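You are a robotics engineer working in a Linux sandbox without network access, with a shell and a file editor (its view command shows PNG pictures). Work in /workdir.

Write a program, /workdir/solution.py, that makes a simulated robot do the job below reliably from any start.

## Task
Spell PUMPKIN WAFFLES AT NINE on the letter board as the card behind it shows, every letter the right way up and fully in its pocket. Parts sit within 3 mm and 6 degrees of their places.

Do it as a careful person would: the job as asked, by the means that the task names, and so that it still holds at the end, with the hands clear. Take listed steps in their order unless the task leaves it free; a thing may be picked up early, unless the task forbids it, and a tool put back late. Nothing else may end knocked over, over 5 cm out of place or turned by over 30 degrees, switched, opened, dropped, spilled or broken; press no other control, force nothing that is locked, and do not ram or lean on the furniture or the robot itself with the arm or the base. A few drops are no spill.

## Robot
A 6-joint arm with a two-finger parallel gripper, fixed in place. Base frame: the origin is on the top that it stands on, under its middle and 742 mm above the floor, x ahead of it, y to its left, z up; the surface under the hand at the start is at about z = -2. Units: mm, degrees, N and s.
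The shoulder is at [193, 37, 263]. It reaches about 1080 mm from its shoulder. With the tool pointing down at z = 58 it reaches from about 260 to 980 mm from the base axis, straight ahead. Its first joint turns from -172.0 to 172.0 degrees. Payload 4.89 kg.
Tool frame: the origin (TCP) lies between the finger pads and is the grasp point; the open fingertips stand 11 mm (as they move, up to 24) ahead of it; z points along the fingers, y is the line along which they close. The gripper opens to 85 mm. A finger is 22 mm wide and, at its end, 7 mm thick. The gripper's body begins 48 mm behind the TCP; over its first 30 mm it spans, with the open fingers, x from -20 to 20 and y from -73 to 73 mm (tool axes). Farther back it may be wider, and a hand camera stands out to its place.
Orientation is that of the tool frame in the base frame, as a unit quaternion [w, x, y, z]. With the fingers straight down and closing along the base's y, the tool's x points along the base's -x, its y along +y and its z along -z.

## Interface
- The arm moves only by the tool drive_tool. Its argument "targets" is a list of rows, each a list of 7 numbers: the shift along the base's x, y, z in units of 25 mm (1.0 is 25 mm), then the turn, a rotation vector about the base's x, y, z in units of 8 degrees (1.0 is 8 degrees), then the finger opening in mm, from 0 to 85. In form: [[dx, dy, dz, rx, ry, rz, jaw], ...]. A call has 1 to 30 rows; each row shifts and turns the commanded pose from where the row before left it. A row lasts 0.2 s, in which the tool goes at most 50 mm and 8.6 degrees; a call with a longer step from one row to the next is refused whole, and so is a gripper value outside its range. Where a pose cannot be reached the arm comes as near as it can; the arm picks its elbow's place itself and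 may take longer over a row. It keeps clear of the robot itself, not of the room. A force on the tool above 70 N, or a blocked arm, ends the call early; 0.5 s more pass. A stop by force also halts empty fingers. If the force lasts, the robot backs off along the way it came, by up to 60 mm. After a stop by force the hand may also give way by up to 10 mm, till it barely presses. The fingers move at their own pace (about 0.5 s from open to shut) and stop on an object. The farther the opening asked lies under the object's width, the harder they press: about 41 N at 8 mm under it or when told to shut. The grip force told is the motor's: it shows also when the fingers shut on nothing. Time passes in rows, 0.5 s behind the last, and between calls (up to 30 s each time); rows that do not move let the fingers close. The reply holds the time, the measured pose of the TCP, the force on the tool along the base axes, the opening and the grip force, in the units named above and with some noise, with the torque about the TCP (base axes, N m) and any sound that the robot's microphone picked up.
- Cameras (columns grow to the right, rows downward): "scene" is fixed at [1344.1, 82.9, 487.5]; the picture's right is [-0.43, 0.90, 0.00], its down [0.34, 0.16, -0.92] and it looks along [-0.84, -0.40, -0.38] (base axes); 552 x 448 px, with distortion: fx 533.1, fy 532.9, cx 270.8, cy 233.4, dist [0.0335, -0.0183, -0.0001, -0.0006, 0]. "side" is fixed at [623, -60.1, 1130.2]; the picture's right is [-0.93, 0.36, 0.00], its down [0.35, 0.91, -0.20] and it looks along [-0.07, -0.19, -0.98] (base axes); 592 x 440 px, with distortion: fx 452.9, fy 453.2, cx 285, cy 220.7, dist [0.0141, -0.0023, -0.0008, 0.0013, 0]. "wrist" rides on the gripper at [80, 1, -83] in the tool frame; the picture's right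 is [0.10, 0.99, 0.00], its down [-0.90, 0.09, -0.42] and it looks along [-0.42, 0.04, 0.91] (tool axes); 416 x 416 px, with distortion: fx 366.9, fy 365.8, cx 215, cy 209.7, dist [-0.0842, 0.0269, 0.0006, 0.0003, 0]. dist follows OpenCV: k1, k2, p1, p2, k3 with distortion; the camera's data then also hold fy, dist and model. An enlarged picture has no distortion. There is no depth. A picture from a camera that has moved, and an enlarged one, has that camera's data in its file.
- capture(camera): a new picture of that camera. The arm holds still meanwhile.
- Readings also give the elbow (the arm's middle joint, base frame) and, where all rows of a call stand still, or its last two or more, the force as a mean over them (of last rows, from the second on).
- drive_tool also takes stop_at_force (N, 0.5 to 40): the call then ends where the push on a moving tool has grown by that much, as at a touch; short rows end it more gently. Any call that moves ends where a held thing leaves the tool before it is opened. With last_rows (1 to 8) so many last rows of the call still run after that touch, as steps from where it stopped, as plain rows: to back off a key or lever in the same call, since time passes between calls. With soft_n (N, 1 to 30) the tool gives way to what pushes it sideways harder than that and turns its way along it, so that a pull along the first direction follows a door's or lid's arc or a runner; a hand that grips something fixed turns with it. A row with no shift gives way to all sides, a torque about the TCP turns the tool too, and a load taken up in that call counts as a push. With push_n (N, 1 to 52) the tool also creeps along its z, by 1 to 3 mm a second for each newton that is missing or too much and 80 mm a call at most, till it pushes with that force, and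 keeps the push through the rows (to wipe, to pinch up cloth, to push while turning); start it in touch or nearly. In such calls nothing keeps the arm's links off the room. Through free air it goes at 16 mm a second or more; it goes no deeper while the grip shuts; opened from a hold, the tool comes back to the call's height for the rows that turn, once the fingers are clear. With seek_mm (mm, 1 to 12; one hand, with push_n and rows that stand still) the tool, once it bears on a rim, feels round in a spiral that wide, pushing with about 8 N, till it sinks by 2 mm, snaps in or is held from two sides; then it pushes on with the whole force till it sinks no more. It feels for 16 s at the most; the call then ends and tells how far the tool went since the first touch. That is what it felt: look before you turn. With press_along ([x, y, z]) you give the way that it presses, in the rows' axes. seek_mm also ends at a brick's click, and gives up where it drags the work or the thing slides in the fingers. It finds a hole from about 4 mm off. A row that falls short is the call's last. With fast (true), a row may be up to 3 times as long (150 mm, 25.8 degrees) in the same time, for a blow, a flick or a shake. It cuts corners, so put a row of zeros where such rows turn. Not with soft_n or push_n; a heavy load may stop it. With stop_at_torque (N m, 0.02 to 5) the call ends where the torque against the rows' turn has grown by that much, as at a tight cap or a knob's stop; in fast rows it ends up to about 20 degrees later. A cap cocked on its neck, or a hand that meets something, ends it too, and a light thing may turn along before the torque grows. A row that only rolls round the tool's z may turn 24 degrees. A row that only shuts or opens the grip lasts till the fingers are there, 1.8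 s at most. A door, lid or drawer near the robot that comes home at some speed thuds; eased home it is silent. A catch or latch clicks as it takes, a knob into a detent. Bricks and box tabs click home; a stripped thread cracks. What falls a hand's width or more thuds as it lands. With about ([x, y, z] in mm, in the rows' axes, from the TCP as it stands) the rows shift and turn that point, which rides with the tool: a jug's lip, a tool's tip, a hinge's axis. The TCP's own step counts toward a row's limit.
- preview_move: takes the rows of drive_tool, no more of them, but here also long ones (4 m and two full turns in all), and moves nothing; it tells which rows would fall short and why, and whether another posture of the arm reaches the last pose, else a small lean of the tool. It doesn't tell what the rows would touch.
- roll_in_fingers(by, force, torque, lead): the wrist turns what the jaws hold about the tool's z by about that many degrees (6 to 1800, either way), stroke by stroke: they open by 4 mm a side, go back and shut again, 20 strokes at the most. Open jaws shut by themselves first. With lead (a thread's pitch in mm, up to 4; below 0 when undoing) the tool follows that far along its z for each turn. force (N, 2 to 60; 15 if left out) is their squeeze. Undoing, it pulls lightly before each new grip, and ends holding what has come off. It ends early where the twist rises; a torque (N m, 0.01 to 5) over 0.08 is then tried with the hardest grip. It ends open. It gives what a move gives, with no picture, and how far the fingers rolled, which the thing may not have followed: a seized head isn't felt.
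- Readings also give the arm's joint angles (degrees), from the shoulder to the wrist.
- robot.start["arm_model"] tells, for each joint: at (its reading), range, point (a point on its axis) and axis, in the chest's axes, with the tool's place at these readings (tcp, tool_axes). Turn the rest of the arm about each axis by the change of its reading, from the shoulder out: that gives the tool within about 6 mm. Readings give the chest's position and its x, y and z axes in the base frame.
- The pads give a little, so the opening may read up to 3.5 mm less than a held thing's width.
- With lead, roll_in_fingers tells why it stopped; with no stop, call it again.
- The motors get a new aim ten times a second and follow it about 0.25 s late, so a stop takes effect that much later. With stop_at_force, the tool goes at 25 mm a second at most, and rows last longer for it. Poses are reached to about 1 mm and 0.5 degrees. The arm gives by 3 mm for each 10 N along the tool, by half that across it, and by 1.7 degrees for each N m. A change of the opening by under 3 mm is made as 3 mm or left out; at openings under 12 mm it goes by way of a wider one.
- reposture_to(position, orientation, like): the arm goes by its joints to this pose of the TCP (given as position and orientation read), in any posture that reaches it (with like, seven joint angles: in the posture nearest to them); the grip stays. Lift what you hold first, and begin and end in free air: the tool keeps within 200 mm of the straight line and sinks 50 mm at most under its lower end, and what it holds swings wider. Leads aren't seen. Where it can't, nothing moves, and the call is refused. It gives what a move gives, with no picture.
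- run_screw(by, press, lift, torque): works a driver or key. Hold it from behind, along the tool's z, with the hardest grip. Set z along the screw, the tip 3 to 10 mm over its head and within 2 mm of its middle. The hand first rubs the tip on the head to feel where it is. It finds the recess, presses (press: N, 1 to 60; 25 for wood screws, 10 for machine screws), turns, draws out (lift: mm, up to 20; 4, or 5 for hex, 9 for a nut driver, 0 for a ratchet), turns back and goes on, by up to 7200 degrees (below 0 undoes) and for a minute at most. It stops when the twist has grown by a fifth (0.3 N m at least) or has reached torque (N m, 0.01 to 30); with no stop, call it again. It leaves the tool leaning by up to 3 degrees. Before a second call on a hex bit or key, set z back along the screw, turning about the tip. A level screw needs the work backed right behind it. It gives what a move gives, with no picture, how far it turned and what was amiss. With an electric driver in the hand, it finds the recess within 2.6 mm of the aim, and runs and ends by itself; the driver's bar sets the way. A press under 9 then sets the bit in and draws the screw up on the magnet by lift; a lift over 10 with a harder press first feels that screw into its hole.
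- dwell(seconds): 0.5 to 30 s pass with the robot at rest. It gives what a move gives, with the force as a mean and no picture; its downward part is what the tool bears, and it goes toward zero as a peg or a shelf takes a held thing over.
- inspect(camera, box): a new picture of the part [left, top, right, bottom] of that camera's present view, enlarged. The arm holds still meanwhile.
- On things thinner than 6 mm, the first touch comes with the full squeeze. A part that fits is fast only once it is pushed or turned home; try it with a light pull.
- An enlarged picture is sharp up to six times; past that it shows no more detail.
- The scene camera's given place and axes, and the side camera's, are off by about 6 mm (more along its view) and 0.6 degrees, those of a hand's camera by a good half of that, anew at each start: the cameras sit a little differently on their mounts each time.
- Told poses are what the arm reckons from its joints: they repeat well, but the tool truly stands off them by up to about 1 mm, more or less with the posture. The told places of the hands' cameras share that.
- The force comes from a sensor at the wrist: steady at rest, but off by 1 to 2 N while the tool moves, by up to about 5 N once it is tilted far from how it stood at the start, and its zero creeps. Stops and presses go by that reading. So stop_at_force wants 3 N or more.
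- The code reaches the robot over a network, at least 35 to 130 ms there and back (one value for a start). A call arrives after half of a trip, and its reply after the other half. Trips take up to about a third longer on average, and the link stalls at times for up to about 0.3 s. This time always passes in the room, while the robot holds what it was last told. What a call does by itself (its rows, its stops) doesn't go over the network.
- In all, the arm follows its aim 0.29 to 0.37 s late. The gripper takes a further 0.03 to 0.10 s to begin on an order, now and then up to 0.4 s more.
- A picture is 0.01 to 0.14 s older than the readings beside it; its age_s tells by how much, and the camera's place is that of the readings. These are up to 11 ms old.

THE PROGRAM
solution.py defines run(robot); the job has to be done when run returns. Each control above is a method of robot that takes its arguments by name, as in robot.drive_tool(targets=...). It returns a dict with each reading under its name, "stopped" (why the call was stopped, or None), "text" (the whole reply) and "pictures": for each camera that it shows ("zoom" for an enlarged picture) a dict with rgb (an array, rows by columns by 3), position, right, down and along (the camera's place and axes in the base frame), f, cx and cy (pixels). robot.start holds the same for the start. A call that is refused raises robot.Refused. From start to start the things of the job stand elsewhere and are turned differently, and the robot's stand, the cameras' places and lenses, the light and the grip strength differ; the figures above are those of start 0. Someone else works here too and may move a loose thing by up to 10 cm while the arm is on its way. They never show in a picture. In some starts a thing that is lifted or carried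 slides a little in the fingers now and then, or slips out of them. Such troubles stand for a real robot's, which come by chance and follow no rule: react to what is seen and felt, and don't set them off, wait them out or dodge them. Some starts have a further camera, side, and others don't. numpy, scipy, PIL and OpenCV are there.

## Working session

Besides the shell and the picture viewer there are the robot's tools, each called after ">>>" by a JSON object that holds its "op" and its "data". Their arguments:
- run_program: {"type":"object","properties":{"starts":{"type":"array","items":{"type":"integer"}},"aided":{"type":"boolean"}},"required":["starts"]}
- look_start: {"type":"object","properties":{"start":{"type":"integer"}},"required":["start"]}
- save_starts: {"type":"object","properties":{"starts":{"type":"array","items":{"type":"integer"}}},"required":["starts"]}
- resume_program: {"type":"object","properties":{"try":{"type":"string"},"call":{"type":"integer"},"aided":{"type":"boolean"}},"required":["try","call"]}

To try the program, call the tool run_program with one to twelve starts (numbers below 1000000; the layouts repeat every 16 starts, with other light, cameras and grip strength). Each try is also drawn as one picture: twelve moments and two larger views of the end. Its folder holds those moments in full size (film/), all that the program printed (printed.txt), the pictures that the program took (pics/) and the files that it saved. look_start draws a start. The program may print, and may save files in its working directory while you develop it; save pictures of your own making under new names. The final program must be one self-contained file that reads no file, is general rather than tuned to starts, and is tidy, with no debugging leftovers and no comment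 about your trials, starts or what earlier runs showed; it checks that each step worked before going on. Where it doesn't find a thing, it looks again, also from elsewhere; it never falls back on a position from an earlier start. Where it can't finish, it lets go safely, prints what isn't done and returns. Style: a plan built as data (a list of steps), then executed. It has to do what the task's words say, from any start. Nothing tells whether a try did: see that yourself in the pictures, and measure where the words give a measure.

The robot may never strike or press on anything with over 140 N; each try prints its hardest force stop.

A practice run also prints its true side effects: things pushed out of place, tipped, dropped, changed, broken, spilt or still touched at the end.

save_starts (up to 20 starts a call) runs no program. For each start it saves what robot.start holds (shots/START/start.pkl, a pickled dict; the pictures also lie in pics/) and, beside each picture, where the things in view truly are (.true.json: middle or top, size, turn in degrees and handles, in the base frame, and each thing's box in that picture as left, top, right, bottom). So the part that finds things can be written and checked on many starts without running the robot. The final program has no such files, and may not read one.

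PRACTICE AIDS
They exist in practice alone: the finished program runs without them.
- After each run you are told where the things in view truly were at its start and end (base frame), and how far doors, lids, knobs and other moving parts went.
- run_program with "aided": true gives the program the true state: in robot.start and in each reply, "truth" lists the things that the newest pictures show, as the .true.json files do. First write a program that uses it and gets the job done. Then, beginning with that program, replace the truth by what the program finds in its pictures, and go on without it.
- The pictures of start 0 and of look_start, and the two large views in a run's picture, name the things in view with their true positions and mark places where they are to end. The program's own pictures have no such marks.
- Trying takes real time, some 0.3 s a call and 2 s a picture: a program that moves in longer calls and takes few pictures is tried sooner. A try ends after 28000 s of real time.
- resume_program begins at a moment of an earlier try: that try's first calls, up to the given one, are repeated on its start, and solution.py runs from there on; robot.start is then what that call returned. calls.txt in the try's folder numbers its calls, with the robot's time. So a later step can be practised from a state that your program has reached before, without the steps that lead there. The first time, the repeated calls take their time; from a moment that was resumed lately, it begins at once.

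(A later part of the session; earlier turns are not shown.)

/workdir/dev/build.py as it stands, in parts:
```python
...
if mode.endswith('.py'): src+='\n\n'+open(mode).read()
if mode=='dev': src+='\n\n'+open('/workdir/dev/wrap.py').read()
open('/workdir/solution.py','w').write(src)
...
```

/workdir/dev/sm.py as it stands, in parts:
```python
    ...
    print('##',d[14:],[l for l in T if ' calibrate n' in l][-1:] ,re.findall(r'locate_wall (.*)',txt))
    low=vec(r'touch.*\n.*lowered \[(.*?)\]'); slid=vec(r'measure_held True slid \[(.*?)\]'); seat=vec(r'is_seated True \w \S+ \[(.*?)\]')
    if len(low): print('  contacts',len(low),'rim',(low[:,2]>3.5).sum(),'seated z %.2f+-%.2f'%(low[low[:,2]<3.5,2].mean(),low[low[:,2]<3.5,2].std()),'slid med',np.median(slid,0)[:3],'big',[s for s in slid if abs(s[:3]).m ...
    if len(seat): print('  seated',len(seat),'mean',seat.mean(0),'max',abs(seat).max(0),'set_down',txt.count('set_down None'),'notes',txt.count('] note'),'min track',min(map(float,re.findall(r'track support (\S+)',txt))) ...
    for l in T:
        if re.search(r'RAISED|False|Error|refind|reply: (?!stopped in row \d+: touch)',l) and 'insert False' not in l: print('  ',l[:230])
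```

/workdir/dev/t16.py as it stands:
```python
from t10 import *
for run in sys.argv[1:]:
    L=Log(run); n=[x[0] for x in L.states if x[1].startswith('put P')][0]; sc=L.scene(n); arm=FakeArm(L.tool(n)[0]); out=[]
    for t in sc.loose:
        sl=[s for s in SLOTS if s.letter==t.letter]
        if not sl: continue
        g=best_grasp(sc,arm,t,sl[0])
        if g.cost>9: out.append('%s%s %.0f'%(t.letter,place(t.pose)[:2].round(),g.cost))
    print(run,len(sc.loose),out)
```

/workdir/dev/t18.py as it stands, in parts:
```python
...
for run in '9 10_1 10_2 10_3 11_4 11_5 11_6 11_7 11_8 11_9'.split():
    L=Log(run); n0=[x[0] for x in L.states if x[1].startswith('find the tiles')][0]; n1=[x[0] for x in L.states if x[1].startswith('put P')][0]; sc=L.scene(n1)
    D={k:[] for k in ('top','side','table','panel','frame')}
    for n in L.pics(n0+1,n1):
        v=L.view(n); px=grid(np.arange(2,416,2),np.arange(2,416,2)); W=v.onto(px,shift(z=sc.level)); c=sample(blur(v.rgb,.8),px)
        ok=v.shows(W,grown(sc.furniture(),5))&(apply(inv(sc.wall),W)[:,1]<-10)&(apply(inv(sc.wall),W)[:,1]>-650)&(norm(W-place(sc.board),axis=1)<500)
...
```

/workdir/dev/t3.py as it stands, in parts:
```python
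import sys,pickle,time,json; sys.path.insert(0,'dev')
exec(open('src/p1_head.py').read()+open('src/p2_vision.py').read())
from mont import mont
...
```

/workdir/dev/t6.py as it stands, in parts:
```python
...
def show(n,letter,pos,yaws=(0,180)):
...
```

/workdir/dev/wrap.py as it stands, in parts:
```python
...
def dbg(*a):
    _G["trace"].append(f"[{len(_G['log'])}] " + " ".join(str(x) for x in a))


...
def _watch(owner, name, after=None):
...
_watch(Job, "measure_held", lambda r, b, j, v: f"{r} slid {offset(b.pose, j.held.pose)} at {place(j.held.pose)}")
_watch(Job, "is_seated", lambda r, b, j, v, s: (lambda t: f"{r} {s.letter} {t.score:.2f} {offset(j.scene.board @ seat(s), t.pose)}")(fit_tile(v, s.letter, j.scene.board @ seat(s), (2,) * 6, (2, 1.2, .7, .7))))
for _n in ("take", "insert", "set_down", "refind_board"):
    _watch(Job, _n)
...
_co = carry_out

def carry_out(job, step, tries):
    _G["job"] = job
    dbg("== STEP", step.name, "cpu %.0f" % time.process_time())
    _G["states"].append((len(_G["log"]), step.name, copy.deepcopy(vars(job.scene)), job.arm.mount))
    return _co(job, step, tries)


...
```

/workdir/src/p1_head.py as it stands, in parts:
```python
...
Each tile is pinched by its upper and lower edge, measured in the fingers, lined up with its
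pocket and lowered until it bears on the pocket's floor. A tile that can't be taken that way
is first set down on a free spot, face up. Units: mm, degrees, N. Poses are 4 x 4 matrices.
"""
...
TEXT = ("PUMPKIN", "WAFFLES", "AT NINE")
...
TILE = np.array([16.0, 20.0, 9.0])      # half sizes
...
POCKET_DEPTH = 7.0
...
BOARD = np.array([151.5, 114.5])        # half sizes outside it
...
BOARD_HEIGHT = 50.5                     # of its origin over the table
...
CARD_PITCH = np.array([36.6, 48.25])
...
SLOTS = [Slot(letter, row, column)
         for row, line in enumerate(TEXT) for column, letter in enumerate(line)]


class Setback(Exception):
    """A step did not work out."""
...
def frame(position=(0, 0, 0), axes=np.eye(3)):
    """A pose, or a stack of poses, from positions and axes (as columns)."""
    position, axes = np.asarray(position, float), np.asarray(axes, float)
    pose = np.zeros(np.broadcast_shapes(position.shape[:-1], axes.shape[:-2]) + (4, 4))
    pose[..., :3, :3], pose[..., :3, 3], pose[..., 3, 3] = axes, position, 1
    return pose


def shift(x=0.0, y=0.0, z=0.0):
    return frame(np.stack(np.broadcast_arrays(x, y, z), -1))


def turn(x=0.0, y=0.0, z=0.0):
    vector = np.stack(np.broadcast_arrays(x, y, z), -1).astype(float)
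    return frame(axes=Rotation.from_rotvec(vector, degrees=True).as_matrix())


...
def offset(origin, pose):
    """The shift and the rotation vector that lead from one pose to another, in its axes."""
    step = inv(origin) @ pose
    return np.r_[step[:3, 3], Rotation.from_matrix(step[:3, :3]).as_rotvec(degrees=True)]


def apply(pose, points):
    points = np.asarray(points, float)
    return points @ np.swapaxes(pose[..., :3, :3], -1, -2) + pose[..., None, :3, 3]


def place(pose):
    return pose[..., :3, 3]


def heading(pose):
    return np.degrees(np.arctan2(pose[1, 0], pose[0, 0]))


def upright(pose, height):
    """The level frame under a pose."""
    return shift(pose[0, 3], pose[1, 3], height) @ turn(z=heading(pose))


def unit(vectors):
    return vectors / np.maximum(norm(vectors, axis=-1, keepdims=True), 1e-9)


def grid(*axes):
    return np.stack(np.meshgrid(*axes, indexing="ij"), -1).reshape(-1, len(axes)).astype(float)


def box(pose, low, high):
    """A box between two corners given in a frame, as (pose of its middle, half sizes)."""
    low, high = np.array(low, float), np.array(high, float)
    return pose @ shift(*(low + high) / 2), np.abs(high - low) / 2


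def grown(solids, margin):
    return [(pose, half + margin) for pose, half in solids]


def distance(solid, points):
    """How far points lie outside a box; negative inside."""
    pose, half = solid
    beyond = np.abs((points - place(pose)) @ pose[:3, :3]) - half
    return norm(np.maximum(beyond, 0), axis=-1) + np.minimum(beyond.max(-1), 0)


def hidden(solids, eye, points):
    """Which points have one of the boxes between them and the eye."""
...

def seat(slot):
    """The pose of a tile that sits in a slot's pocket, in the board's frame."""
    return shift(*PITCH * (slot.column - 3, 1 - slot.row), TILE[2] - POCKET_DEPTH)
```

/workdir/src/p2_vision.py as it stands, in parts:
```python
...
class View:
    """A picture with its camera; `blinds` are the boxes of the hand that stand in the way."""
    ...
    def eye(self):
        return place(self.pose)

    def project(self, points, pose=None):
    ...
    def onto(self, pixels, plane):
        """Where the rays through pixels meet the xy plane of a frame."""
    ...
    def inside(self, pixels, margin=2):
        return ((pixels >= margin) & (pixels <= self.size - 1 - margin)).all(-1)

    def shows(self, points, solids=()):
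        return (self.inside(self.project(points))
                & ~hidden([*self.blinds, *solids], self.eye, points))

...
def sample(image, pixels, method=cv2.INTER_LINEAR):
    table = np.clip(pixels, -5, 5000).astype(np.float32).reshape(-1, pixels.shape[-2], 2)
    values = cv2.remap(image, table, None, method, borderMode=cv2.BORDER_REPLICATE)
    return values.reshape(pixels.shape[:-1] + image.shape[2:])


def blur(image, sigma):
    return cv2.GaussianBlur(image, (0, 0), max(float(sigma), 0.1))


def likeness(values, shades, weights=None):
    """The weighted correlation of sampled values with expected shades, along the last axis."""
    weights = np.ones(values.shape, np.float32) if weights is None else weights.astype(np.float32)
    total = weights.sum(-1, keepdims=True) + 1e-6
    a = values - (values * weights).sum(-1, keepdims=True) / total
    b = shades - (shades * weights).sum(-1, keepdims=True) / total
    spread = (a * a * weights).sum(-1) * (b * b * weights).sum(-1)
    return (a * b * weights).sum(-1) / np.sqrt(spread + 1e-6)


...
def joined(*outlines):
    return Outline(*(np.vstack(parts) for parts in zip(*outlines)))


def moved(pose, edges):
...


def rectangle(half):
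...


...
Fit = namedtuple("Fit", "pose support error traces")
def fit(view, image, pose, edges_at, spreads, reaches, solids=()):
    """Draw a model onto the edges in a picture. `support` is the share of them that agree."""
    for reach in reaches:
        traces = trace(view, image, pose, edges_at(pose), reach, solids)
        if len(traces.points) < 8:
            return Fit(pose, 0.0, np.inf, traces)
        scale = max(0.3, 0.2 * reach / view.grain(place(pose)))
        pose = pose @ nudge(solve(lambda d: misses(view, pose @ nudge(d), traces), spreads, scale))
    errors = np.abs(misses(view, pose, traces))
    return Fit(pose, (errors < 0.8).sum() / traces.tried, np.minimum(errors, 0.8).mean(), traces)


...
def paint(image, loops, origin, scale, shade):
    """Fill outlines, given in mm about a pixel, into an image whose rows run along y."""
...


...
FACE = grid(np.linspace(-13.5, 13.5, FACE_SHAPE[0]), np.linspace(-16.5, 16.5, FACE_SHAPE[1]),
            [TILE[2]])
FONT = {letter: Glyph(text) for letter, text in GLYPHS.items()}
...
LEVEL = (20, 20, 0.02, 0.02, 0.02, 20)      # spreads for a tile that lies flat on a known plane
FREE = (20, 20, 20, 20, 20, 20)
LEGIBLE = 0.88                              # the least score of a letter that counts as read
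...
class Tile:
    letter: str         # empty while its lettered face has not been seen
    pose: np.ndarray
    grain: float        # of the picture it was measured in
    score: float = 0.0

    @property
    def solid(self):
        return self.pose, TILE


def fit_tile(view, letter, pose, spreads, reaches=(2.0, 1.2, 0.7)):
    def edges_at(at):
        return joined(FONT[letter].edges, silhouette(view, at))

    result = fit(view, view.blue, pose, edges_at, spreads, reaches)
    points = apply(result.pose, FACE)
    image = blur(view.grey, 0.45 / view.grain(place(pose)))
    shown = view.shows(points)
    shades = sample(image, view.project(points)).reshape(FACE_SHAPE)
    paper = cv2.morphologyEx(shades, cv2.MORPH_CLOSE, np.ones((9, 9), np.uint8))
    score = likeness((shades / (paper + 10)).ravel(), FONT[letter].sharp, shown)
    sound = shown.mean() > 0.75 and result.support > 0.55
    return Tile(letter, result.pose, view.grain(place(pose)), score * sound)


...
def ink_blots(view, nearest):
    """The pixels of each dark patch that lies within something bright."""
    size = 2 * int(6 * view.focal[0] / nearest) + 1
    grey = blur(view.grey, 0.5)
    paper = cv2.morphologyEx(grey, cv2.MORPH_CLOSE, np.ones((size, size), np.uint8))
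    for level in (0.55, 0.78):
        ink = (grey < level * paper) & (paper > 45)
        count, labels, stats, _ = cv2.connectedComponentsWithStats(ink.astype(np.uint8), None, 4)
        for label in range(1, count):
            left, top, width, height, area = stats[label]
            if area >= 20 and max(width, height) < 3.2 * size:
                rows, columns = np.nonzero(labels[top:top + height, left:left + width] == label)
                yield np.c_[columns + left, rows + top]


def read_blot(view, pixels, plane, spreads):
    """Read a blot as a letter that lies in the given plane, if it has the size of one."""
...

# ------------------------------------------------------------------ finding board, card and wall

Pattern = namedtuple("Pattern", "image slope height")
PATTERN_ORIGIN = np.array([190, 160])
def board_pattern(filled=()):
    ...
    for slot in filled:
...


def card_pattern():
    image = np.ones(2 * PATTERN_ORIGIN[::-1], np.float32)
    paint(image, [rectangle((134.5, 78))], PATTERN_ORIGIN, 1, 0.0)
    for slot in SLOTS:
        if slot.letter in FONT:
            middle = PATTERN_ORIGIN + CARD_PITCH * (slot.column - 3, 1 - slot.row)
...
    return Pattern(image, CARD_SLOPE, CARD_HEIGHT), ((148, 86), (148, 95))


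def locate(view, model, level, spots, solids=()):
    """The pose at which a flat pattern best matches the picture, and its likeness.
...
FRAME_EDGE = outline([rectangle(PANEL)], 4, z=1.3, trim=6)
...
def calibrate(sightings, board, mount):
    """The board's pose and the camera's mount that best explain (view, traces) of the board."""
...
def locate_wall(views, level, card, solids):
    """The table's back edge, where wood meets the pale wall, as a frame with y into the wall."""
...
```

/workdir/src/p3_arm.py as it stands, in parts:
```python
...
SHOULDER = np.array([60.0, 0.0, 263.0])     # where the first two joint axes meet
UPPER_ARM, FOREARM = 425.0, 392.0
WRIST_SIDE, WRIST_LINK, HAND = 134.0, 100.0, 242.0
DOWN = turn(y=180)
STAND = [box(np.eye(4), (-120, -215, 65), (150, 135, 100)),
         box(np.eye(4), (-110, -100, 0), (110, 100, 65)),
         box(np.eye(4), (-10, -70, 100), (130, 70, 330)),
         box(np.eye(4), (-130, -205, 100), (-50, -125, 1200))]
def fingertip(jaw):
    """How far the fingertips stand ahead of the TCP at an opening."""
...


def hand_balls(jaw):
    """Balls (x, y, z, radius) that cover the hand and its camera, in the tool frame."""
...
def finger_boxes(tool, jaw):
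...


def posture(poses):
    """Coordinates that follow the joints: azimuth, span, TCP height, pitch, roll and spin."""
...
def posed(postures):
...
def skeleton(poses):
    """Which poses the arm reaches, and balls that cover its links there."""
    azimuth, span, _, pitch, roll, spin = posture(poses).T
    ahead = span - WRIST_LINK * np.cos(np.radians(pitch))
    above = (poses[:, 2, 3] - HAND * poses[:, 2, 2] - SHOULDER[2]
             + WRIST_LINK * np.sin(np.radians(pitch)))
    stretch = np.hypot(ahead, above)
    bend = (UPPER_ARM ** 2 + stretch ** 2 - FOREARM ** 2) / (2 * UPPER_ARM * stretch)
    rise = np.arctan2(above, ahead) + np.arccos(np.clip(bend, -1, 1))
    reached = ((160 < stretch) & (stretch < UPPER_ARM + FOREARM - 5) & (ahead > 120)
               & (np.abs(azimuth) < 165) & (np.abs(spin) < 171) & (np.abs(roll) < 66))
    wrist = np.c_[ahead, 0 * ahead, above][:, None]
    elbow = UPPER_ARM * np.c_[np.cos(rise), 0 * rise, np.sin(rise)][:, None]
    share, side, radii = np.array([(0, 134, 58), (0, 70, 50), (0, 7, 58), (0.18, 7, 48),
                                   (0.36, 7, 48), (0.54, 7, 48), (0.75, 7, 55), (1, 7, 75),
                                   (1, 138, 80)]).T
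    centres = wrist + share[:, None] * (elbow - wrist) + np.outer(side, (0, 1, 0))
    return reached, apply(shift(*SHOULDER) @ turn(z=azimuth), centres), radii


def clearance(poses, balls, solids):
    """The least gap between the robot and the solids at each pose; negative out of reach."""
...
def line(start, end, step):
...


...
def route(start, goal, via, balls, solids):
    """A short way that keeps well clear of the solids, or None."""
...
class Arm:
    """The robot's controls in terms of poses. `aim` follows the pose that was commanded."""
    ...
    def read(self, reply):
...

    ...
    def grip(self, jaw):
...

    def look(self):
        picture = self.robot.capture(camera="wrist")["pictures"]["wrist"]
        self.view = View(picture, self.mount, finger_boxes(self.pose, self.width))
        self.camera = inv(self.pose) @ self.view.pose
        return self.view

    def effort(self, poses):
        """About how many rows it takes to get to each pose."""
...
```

View /workdir/dev/m.png

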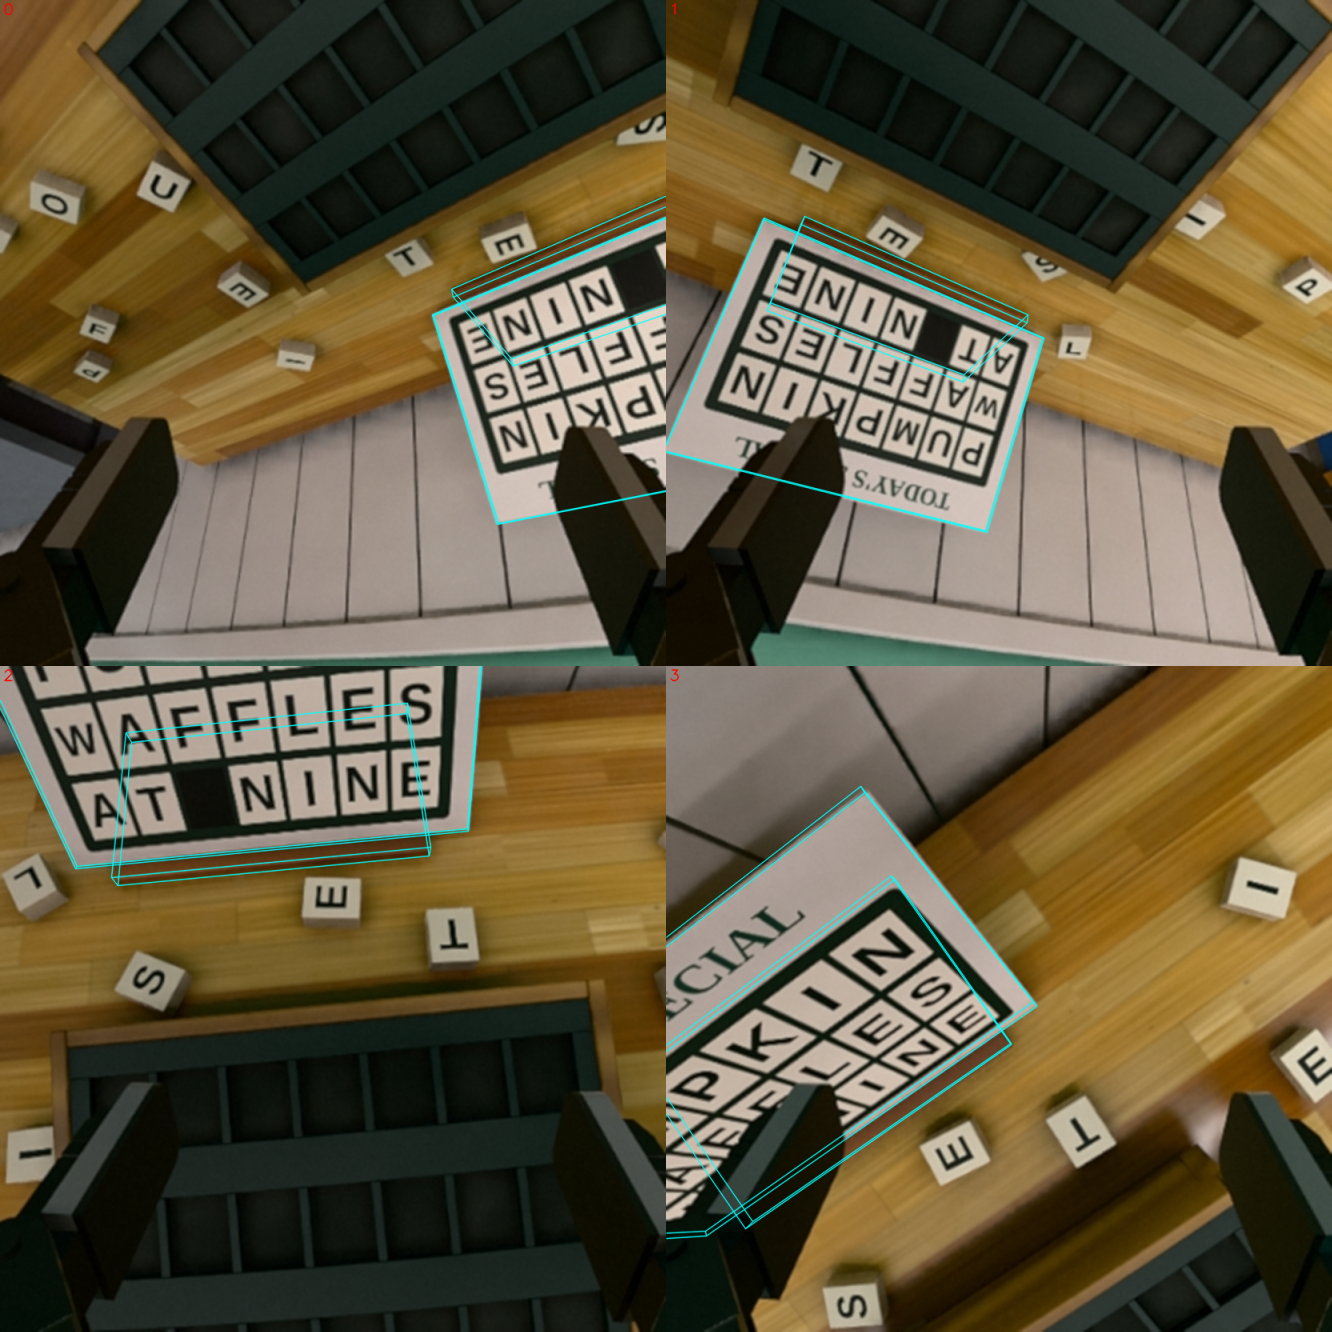

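```bash
cd /workdir/dev && sed -i 's/c=sample(blur(v.rgb,.8),px)/c=blur(v.rgb,.8)[px[:,1].astype(int),px[:,0].astype(int)]/' t18.py && python3 t18.py
```

```text
9 top b/r [0.85 0.87 0.9 ] g [184 216 242] | side b/r [0.6  0.78 0.83] g [ 93 159 213] | table b/r [0.14 0.42 0.56] g [ 72 137 182] | panel b/r [0.72 1.02 1.17] g [12 41 87] | frame b/r [0.43 0.51 0.58] g [ 89 118 141]
10_1 top b/r [0.83 0.86 0.89] g [186 222 242] | side b/r [0.52 0.66 0.75] g [ 75 115 192] | table b/r [0.35 0.55 0.71] g [ 60 100 155] | panel b/r [0.75 0.97 1.44] g [ 6 42 79] | frame b/r [0.37 0.46 0.56] g [ 78 110 157]
10_2 top b/r [0.8  0.82 0.86] g [202 223 233] | side b/r [0.45 0.6  0.73] g [ 69 104 164] | table b/r [0.11 0.39 0.66] g [ 46 101 161] | panel b/r [0.84 0.96 1.08] g [11 35 64] | frame b/r [0.43 0.53 0.58] g [ 73 108 136]
10_3 top b/r [0.82 0.84 0.86] g [150 175 196] | side b/r [0.36 0.6  0.7 ] g [ 51  87 119] | table b/r [0.09 0.35 0.54] g [ 56 102 147] | panel b/r [0.8  1.1  1.34] g [ 7 26 43] | frame b/r [0.28 0.4  0.48] g [ 59  80 108]
11_4 top b/r [0.9  0.92 0.97] g [208 235 250] | side b/r [0.56 0.74 0.8 ] g [ 82 131 185] | table b/r [0.35 0.54 0.71] g [ 61 107 157] | panel b/r [0.87 1.1  1.34] g [12 38 72] | frame b/r [0.29 0.43 0.5 ] g [ 80 106 137]
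11_5 top b/r [0.94 0.96 0.98] g [163 204 230] | side b/r [0.58 0.76 0.84] g [ 66 101 177] | table b/r [0.32 0.57 0.77] g [ 56 109 151] | panel b/r [1.07 1.19 1.52] g [13 38 68] | frame b/r [0.38 0.54 0.61] g [ 71 109 142]
11_6 top b/r [0.83 0.85 0.87] g [171 186 204] | side b/r [0.53 0.68 0.8 ] g [ 70 100 170] | table b/r [0.39 0.53 0.68] g [ 73 118 163] | panel b/r [0.36 0.81 1.  ] g [ 9 24 60] | frame b/r [0.23 0.36 0.52] g [ 66  89 108]
11_7 top b/r [0.83 0.84 0.86] g [176 196 213] | side b/r [0.48 0.64 0.75] g [ 69 101 152] | table b/r [0.3  0.49 0.66] g [ 62 107 151] | panel b/r [0.45 0.77 0.88] g [12 32 57] | frame b/r [0.34 0.46 0.5 ] g [ 79 103 125]
11_8 top b/r [0.89 0.93 1.  ] g [216 248 254] | side b/r [0.57 0.71 0.77] g [100 137 182] | table b/r [0.28 0.48 0.67] g [ 69 119 167] | panel b/r [1.05 1.13 1.4 ] g [16 42 75] | frame b/r [0.49 0.6  0.65] g [ 97 126 159]
11_9 top b/r [0.84 0.87 0.9 ] g [200 235 245] | side b/r [0.49 0.62 0.75] g [ 75 115 189] | table b/r [0.31 0.52 0.68] g [ 85 148 210] | panel b/r [0.9  1.02 1.21] g [11 41 72] | frame b/r [0.43 0.51 0.56] g [ 96 119 145]
```

View /workdir/dev/m.png

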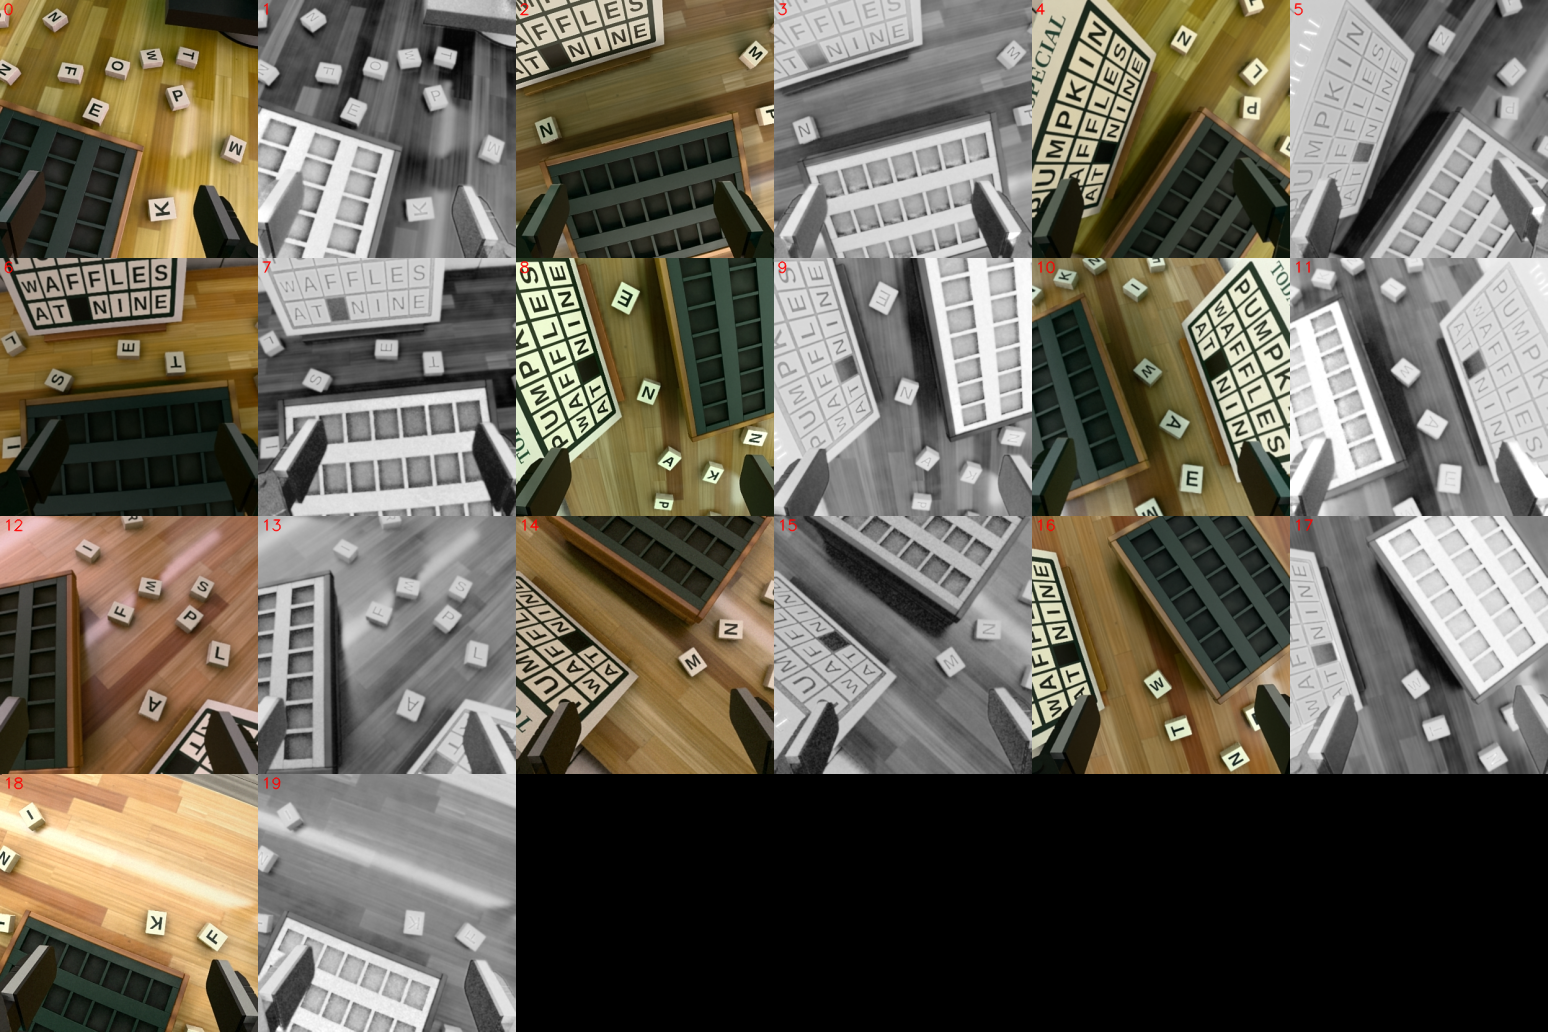

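```bash
cd /workdir && cp -r src src_v1 && python3 - <<'EOF'
p='src/p1_head.py'; s=open(p).read()
s=s.replace('''pocket and lowered until it bears on the pocket's floor. A tile that can't be taken that way
is first set down on a free spot, face up. Units: mm, degrees, N. Poses are 4 x 4 matrices.''','''pocket and lowered into it. A tile that can't be taken that way, or that has fallen askew, is
first set down on a free spot, face up. Units: mm, degrees, N. Poses are 4 x 4 matrices.''')
s=s.replace('''def seat(slot):''','''def seat(slot):''')
s=s.replace('''         for row, line in enumerate(TEXT) for column, letter in enumerate(line)]
''','''         for row, line in enumerate(TEXT) for column, letter in enumerate(line)]
LETTERED = [slot for slot in SLOTS if slot.letter != " "]
''')
open(p,'w').write(s)

p='src/p2_vision.py'; s=open(p).read()
s=s.replace("return Fit(pose, 0.0, np.inf, traces)","return Fit(pose, 0.0, 1.0, traces)")
s=s.replace("    letter: str         # empty while its lettered face has not been seen\n","    letter: str\n")
s=s.replace('''    sound = shown.mean() > 0.75 and result.support > 0.55
    return Tile(letter, result.pose, view.grain(place(pose)), score * sound)''','''    sound = shown.mean() > 0.75 and result.support > 0.55
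    return Tile(letter, result.pose, view.grain(place(pose)),
                (score - (result.error - 0.2) / 10) * sound)''')
s=s.replace('''def likeness(values''','''def morph(image, operation, pixels):
    size = 2 * int(pixels / 2) + 1
    return cv2.morphologyEx(image, operation, np.ones((size, size), np.uint8))


def likeness(values''')
s=s.replace("paper = cv2.morphologyEx(shades, cv2.MORPH_CLOSE, np.ones((9, 9), np.uint8))","paper = morph(shades, cv2.MORPH_CLOSE, 9)")
s=s.replace('''    size = 2 * int(6 * view.focal[0] / nearest) + 1
    grey = blur(view.grey, 0.5)
    paper = cv2.morphologyEx(grey, cv2.MORPH_CLOSE, np.ones((size, size), np.uint8))
''','''    size = 12 * view.focal[0] / nearest
    grey = blur(view.grey, 0.5)
    paper = morph(grey, cv2.MORPH_CLOSE, size)
''')
s=s.replace('''# ------------------------------------------------------------------ finding board, card and wall
''','''# ------------------------------------------------------------------ tiles that lie askew

# A picture at half its size: the point behind each pixel, and its label: 1 where it is as pale
# as a tile, -1 where it is not, 0 where known things are in the way.
Patches = namedtuple("Patches", "view points labels")


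def pale(view, grain):
    """Which pixels belong to something whitish that is brighter than what lies around it."""
    red, _, blue = np.moveaxis(morph(blur(view.rgb, 0.7), cv2.MORPH_CLOSE, 7 / grain), -1, 0)
    rise = blue - morph(blue.copy(), cv2.MORPH_OPEN, 60 / grain)
    return (rise > 45) & (blue > 100) & (blue > 0.72 * red)


def pale_spots(patches):
    """The middles of the pale patches that have about the size of a tile's face."""
    view, points, labels = patches
    grain = 2 * np.median(view.grain(points))
    count, blobs = cv2.connectedComponents(morph(np.uint8(labels > 0), cv2.MORPH_OPEN, 8 / grain))
    for blob in range(1, count):
        part = points[blobs == blob]
        middle = part.mean(0)
        if 9 < norm(part - middle, axis=1).max() < 50:
            ray = view.eye - middle
            yield middle + ray / ray[2] * 2 * TILE[2]


def cover(poses, eye, points):
    """Whether a tile at each pose hides each point, and how far its face there points upward."""
    axes = poses[:, :3, :3].astype(np.float32)
    start = np.float32(eye - place(poses))[:, None] @ axes
    rays = np.float32(points - eye) @ axes + np.float32(1e-6)
    ahead = np.float32(TILE) * np.sign(rays)
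    enter, leave = (-ahead - start) / rays, (ahead - start) / rays
    first = enter.max(-1, keepdims=True)
    upward = ((enter == first) * -np.sign(rays) * axes[:, None, 2]).sum(-1)
    return first[..., 0] < np.minimum(leave.min(-1), 1), upward


def fit_block(sightings, centre):
    """The pose of a tile near a point whose upper faces best cover the pale patches.

    Also gives the mean label under these faces. The lettered face may be either broad face.
    """
    random = np.random.default_rng(0)

    def judge(poses, middle, reach, count):
        scores, sums, weights = np.zeros((3, len(poses)))
        for view, points, labels in sightings:
            off = norm(np.cross(unit(points - view.eye), middle - view.eye), axis=-1)
            near = random.permutation(np.flatnonzero((off < reach) & (labels != 0)))[:count]
            hits, upward = cover(poses, view.eye, points.reshape(-1, 3)[near])
            lit, seen = hits * np.clip(2 * upward - 0.5, 0, 1), labels.ravel()[near]
            scores += lit @ seen + 0.4 * (hits - lit) @ (seen > 0)
            sums, weights = sums + lit @ seen, weights + lit.sum(1)
        return scores, sums / (weights + 0.05 * count)

    def scatter(poses, mm, degrees):
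        steps = random.normal(size=(6, len(poses)))
        return shift(*mm * steps[:3]) @ poses @ turn(*degrees * steps[3:])

    results = []
    for stance in (np.eye(4), turn(x=90), turn(y=90)):
        poses = scatter(frame(centre) @ turn(z=np.linspace(0, 180, 600)) @ stance, 9, 12)
        for mm in np.geomspace(5, 0.4, 12):
            middle = centre if mm > 2 else place(poses[0])
            best = poses[np.argsort(-judge(poses, middle, 32 + 5 * mm, 500)[0])[:20]]
            poses = np.concatenate([best, scatter(np.repeat(best, 8, 0), mm, 2.5 * mm)])
        results.append(poses[0])
    scores, fills = judge(np.array(results), centre, 60, 5000)
    return results[scores.argmax()], fills[scores.argmax()]


def read_block(views, pose, letter):
    """The tile with this block's pose. If no letter shows, it has the given one, face down."""
    faces = [pose, pose @ turn(x=180)]
    readings = []
    for view, face in product(views, faces):
        if unit(view.eye - place(face)) @ face[:3, 2] > 0.3:
            plane = face @ shift(z=TILE[2])
            for pixels in ink_blots(view, norm(view.eye - place(plane))):
                if norm(view.onto(pixels.mean(0), plane) - place(plane)) < 18:
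                    readings.append(read_blot(view, pixels, plane, (20, 20, 1, 1, 1, 20)))
    readings = [tile for tile in readings if tile and norm(place(tile.pose) - place(pose)) < 14]
    unseen = min(faces, key=lambda face: max(unit(view.eye - place(face)) @ face[:3, 2]
                                             for view in views))
    return max(readings, key=lambda tile: tile.score / tile.grain ** 0.05,
               default=Tile(letter, unseen, np.inf))


# ------------------------------------------------------------------ finding board, card and wall
''')
s=s.replace('''    for slot in SLOTS:
        if slot.letter in FONT:
            middle = PATTERN_ORIGIN + CARD_PITCH * (slot.column - 3, 1 - slot.row)
            paint(image, [rectangle((16.2, 21))], middle, 1, 1.0)
            paint(image, FONT[slot.letter].loops, middle, 1.08, 0.0)
''','''    for slot in LETTERED:
        middle = PATTERN_ORIGIN + CARD_PITCH * (slot.column - 3, 1 - slot.row)
        paint(image, [rectangle((16.2, 21))], middle, 1, 1.0)
        paint(image, FONT[slot.letter].loops, middle, 1.08, 0.0)
''')
open(p,'w').write(s)

p='src/p3_arm.py'; s=open(p).read()
s=s.replace('''    reached = ((160 < stretch) & (stretch < UPPER_ARM + FOREARM - 5) & (ahead > 120)
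               & (np.abs(azimuth) < 165) & (np.abs(spin) < 171) & (np.abs(roll) < 66))
''','''    chest = shift(*SHOULDER) @ turn(z=azimuth)
    folded = norm(place(poses) - place(chest @ shift(y=WRIST_SIDE)), axis=1) < 175
    reached = ((160 < stretch) & (stretch < UPPER_ARM + FOREARM - 5) & (ahead > 120) & ~folded
               & (np.abs(azimuth) < 165) & (np.abs(spin) < 171) & (np.abs(roll) < 66))
''')
s=s.replace("    return reached, apply(shift(*SHOULDER) @ turn(z=azimuth), centres), radii","    return reached, apply(chest, centres), radii")
open(p,'w').write(s)
EOF
cat > src/p4_job.py <<'EOF'
# ------------------------------------------------------------------ what is where

class Scene:
    """What is known about the table and the things on it."""

    def __init__(self):
        self.level = 0.0
        self.board = self.card = self.wall = None
        self.loose = []             # tiles that lie about
        self.filled = set()         # slots that hold their tile
        self.ground = []            # points known to be on the table
        self.unfound = Counter()    # letters that a whole search did not turn up

    def board_solids(self):
        return [box(self.board, (*-BOARD, -30), (*BOARD, 0)),
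                box(upright(self.board, self.level), (-BOARD[0], 0, 0), (*BOARD, 48))]

    def card_solids(self):
        return [] if self.card is None else [
            box(self.card, (-150, -90, -6), (150, 121, 0)),
            box(upright(self.card, self.level), (-120, -54, 0), (120, 90, 12))]

    def wall_solids(self):
        """The wall and its rail."""
        return [] if self.wall is None else [box(self.wall, (-3000, -8, -900), (3000, 500, 2000)),
                                             box(self.wall, (-3000, -26, 200), (3000, 500, 300))]

    def furniture(self):
        return [*STAND, *self.card_solids(), *self.board_solids()]

    def tiles(self):
        return ([tile.solid for tile in self.loose]
                + [(self.board @ seat(slot), TILE) for slot in self.filled])

    def bounds(self, top):
        """The robot's stand, the card, the wall, and the table as if it were `top` higher."""
        return [*grown([*STAND, *self.card_solids(), *self.wall_solids()], 3),
                box(shift(z=self.level), (-3000, -3000, -300), (3000, 3000, top))]

    def obstacles(self):
        """What a travelling hand keeps away from, wherever the tiles may lie."""
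        solids = self.bounds(2 * TILE[2])
        if self.board is not None:
            solids += [*self.board_solids(), box(self.board, (-132, -89, 0), (132, 89, 12))]
        return solids + [tile.solid for tile in self.loose if not self.lies_flat(tile)]

    def surroundings(self, point):
        """What a hand that works at a point must not touch."""
        tiles = [solid for solid in self.tiles() if norm(place(solid[0]) - point) < 200]
        sides = [(pose, half + (3, 3, 0)) for pose, half in self.board_solids()]
        return [*self.bounds(0), *sides, *tiles]

    def lies_flat(self, tile):
        """Whether a tile lies on the table with its letter up."""
        return tile.pose[2, 2] > 0.995 and tile.pose[2, 3] < self.level + TILE[2] + 3

    def sits_in(self, slot, tile):
        error = np.abs(offset(self.board @ seat(slot), tile.pose))
        return (tile.letter == slot.letter and tile.score > LEGIBLE
                and (error < (2, 2, 2.5, 4, 4, 3)).all())

    def shows_seated(self, view, slot):
        """Whether a picture shows the slot's letter upright and fully in its pocket."""
        return self.sits_in(slot, fit_tile(view, slot.letter, self.board @ seat(slot), (2,) * 6,
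                                           (2, 1.2, 0.7, 0.7)))

    def lacking(self, letters):
        """Which tiles for the open slots with these letters have yet to be found."""
        wanted = Counter(slot.letter for slot in LETTERED
                         if slot.letter in letters and slot not in self.filled)
        return wanted - Counter(tile.letter for tile in self.loose) - self.unfound

    def note(self, view, hiding=()):
        """Bring the tiles that lie flat up to date with a picture."""
        plane = shift(z=self.level + 2 * TILE[2])
        solids = [*self.furniture(), *self.wall_solids(), *hiding]
        found = []
        for pixels in ink_blots(view, view.eye[2] - plane[2, 3]):
            spot = view.onto(pixels.mean(0), plane)
            fresh = all(norm(spot[0] - place(tile.pose)) > 22 for tile in found)
            if fresh and view.shows(spot, solids)[0]:
                found += filter(None, [read_blot(view, pixels, plane, LEVEL)])
        for tile in list(self.loose):
            twin = next((new for new in found if norm(place(new.pose) - place(tile.pose)) < 25),
                        None)
            if twin:
                found.remove(twin)
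                if twin.grain < 1.2 * tile.grain or norm(place(twin.pose) - place(tile.pose)) > 6:
                    vars(tile).update(vars(twin))
            elif (self.lies_flat(tile) and view.grain(place(tile.pose)) < 1.2
                  and view.shows(apply(tile.pose, FACE), solids).all()
                  and fit_tile(view, tile.letter, tile.pose, LEVEL).score < 0.7):
                self.loose.remove(tile)
        self.loose += found
        self.ground += [place(tile.pose)[:2] for tile in found]

    def patches(self, view):
        """Label what in a picture is as pale as a tile, but is none of the known things."""
        pixels = grid(*(np.arange(0, size, 2) for size in view.size[::-1]))[:, ::-1]
        on_board = view.onto(pixels, self.board)
        within = (np.abs(apply(inv(self.board), on_board)[:, :2]) < BOARD).all(1)
        points = np.where(within[:, None], on_board, view.onto(pixels, shift(z=self.level)))
        known = grown([*STAND, *self.card_solids(), *self.wall_solids(), *self.tiles()], 3)
        labels = 2 * pale(view, np.median(view.grain(points)))[::2, ::2] - 1
        labels *= (view.shows(points, known) & (view.grain(points) < 1.8)).reshape(labels.shape)
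        return Patches(view, points.reshape(*labels.shape, 3), labels)

    def suspects(self, view):
        """Where a picture may show a tile that lies askew, even on top of seated ones."""
        spots = list(pale_spots(self.patches(view)))
        for slot in self.filled:
            pose = self.board @ seat(slot)
            if (view.shows(apply(pose, FACE), self.card_solids()).all()
                    and fit_tile(view, slot.letter, pose, LEVEL).score < 0.75):
                spots.append(place(pose @ shift(z=2 * TILE[2])))
        return spots

    def table_cells(self):
        """Points at the height of a tile's face, all over the table within the arm's reach."""
        middle = apply(inv(self.wall), [place(self.board)])[0, 0]
        cells = apply(self.wall, grid(middle + np.arange(-780, 781, 30), np.arange(-840, -40, 30),
                                      [2 * TILE[2]]))
        free = norm(cells - SHOULDER, axis=1) < 1160
        for height, solid in product((0, 25, 65), self.furniture()):
            free &= distance(solid, cells + (0, 0, height)) > 4
        return cells[free]

    def board_cells(self):
        return apply(self.board, grid(np.arange(-135, 136, 30), np.arange(-90, 91, 30),
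                                      [2 * TILE[2]]))

    def free_spots(self, near):
        """Places on the table with room for a tile and the hand, the best first."""
        cells = self.table_cells()
        cells = cells[Delaunay(self.ground).find_simplex(cells[:, :2]) >= 0]
        solids = grown([*self.furniture(), *self.wall_solids()], 40) + self.tiles()
        room = np.min([distance(solid, cells) for solid in solids], 0)
        awkward = np.maximum(np.abs(norm((cells - SHOULDER)[:, :2], axis=1) - 560) - 190, 0)
        cost = np.maximum(65 - room, 0) * 10 + awkward * 4 + norm(cells - near, axis=1) / 4
        return cells[np.argsort(cost)[:16], :2]

    def rims(self):
        return rims([slot for slot in SLOTS if slot not in self.filled])

    def fit_board(self, view, guess, edges, spreads, reaches, hiding=()):
        tiles = [(guess @ seat(slot), TILE) for slot in self.filled]
        return fit(view, view.grey, guess, lambda _: edges, spreads, reaches,
                   grown([*tiles, *hiding], 2))

    def spot_board(self, view, guess, spread, hiding=()):
        """Find the board in a picture, up to `spread` mm from a guess."""
        near = np.linspace(-spread, spread, 11)
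        spots = grid(near, near, np.linspace(-30, 30, 9)) + (*place(guess)[:2], heading(guess))
        pose, _ = locate(view, board_pattern(self.filled), self.level, spots, hiding)
        pose = self.fit_board(view, pose, FRAME_EDGE, (20, 20, 0.1, 0.02, 0.02, 5), (18, 9),
                              hiding).pose
        return self.fit_board(view, pose, joined(FRAME_EDGE, self.rims()), FREE, (5, 3, 1.5, 1),
                              hiding)

    def track_board(self, view, edges, hiding=()):
        """Correct the board's pose by a close picture; tell whether it is still in its place."""
        result = self.fit_board(view, self.board, edges, (3, 3, 0.005, 0.001, 0.001, 0.1),
                                (3, 1.5, 1), hiding)
        steady = result.support > 0.4 and norm(offset(self.board, result.pose)) < 3
        if steady:
            self.board = result.pose
        return steady


# ------------------------------------------------------------------ ways to hold a tile

PAD = 11.0          # half the width of a finger
HOVER = 65.0        # how far over its seat a tile is measured in the fingers
INSERTION_TRIES = [[(0, 0), (0, 0)],    # offsets from the pocket's middle, a list to each look
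                   [(0, 0), (1, 0), (-1, 0), (0, 1), (0, -1)],
                   [(0, 0), (1, 1), (-1, -1), (1, -1), (-1, 1), (2, 0), (-2, 0)]]
CUBE_TURNS = frame(axes=Rotation.create_group("O").as_matrix().round())

# Rows of: the side from which the tile is pinched, the hand's tilt about the line that it closes
# along, its twist against the tile, its shift along the tile, the extra opening of the fingers,
# and how far they reach down the tile.
PINCHES = grid((0, 90, 180, 270), (-56, -48, -40, -30, -20, -10, 0, 10, 20, 30, 40, 48, 56),
               (-14, -7, 0, 7, 14), (-8, -4, 0, 4, 8), (9, 16), (7, 9.5, 16))
Grasp = namedtuple("Grasp", "pose held width jaw up cost")


def resting(pose):
    """A tile's frame, turned so that z comes out of its uppermost face."""
    frames = pose @ CUBE_TURNS
    return frames[frames[:, 2, 2].argmax()]


def half_sizes(frames, tile_pose):
    return np.abs((inv(frames) @ tile_pose)[..., :3, :3]) @ TILE


def way_out(poses, up=(0, 0, 1)):
    """The poses that lead from a grasp up past the neighbours and back to where it is viewed."""
    lifted = frame(np.multiply(up, 22)) @ poses
    return [lifted, lifted @ shift(z=-42)]


def room_for(poses, up, width, jaw, solids, others):
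    """The least gap as the hand comes in open, shuts on a tile and leaves again."""
    lifted, back = way_out(poses, up)
    opened = [clearance(stage, hand_balls(jaw), solids)
              for stage in (poses, (poses + lifted) / 2, lifted, back)]
    return np.min([*opened, clearance(poses, hand_balls(width), others)], 0)


def layings(held, width):
    """The ways to lay a held tile flat by tilting the hand about the line that it closes along.

    Gives the tool's poses over a point of the table, how far the lettered face then points up,
    and whether the fingers stay off the table.
    """
    axes = held[:, None] @ CUBE_TURNS
    axes = axes[axes[..., 1, 1] > 0.8].reshape(len(held), 4, 4, 4)
    heights = half_sizes(axes, held[:, None])[..., 2]
    tools = shift(z=heights) @ inv(axes)
    tips = tools[..., 2, 3] + tools[..., 2, 2] * np.reshape(fingertip(width), (-1, 1))
    clear = (tools[..., 2, 2] < -0.53) & (tips - PAD * np.abs(tools[..., 2, 0]) > 1.5)
    return tools, (tools @ held[:, None])[..., 2, 2], clear


def fits_pocket(scene, slot, held):
    """Whether the hand can lower a tile, held in each of these ways, into its pocket."""
    seated = scene.board @ seat(slot)
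    tools = inv(held)
    tips = tools[:, 2, 3] + tools[:, 2, 2] * fingertip(2 * TILE[1]) - PAD * np.abs(tools[:, 2, 0])
    able = (np.abs(tools[:, 1, 1]) > 0.996) & (tools[:, 2, 2] < -0.96) & (tips > -4)
    for lift in (4, HOVER):
        able[able] &= clearance(seated @ shift(z=lift) @ tools[able], hand_balls(48),
                                scene.bounds(0)) > 0
    return able


def best_grasp(scene, arm, tile, slot, failed):
    """The plainest way to pinch a tile: one that leads straight into its pocket, if any."""
    side, tilt, twist, slide, gap, overlap = PINCHES.T
    rest = resting(tile.pose)
    half = half_sizes(rest @ turn(z=side), tile.pose)
    width, lean = 2 * half[:, 1].round(), np.sin(np.radians(tilt))
    depth = np.minimum(overlap, 2 * half[:, 2] - PAD * np.abs(lean) - 4)
    pinch = (shift(slide - PAD * lean, 0, half[:, 2] - depth) @ DOWN @ turn(y=tilt)
             @ shift(z=-fingertip(width)))
    poses = rest @ turn(z=side + twist) @ pinch
    held = inv(rest @ turn(z=side) @ pinch) @ tile.pose
    plain = (tilt == 0) & (twist == 0) & (overlap < 10)
    plain[plain] = fits_pocket(scene, slot, held[plain])
    _, upward, clear = layings(held, width)
    cost = (10 * ~plain + 30 * (1 - np.where(clear, upward, -9).max(1)) + np.abs(tilt) / 12
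            + (tilt < 0) + 6 * (twist != 0) + np.abs(twist) / 3 + np.abs(slide) / 4
            + 1.5 * (gap < 16) + 2 * (overlap < 9) + 2 * (overlap < 10) + arm.effort(poses) / 30)
    for pose in failed:
        cost += 8 * (np.abs(poses - pose) < frame((9, 9, 9), np.full((3, 3), 0.2)) + 1e-6).all((1, 2))
    solids = scene.surroundings(place(tile.pose))
    others = [solid for solid in solids if solid[0] is not tile.pose]
    order = np.argsort(cost)
    order = order[(cost[order] < 120) & skeleton(poses[order])[0]]
    best = Grasp(None, None, 0, 0, rest[:3, 2], np.inf)
    for start in range(0, len(order), 60):
        batch = order[start:start + 60]
        if cost[batch[0]] >= best.cost:
            break
        for size, extra in set(zip(width[batch], gap[batch])):
            part = batch[(width[batch] == size) & (gap[batch] == extra)]
            room = room_for(poses[part], best.up, size, size + extra, solids, others)
            total = np.where(room > 0.5, cost[part] + np.maximum(3.5 - room, 0), np.inf)
            if total.min() < best.cost:
                i = part[total.argmin()]
                best = Grasp(poses[i], held[i], size, size + extra, best.up, total.min())
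    return best


# ------------------------------------------------------------------ the job

class Job:
    def __init__(self, robot):
        self.robot, self.arm, self.scene = robot, Arm(robot), Scene()
        self.hub = self.arm.pose    # a place in the open, by way of which the hand may go
        self.held = None            # the tile in the fingers, with its pose in the tool frame
        self.failed = []            # grasps that came to nothing
        self.depth_errors = [0.5]   # how much too high the camera saw held tiles, as touch told

    # -------------------------------------------------------------- moving and looking

    def load(self):
        return [(self.arm.pose @ self.held.pose, TILE)] if self.held else []

    def balls(self):
        balls = hand_balls(max(self.arm.jaw, self.arm.width))
        if self.held:
            centres = apply(self.held.pose, grid((-8, 8), (-12, 0, 12), [0]))
            balls = np.vstack([balls, np.c_[centres, np.full(6, 11)]])
        return balls

    def drive(self, poses, **options):
        """Move, and notice if the held tile has gone."""
        arm = self.arm
        arrived = arm.drive(poses, **options)
        if self.held and arm.width < arm.jaw + 5:
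            letter, self.held = self.held.letter, None
            rise = line(arm.aim, shift(z=20) @ arm.aim @ shift(z=-30), 12)
            if clearance(rise[-1:], self.balls(), self.scene.obstacles())[0] > 5:
                arm.drive(rise)
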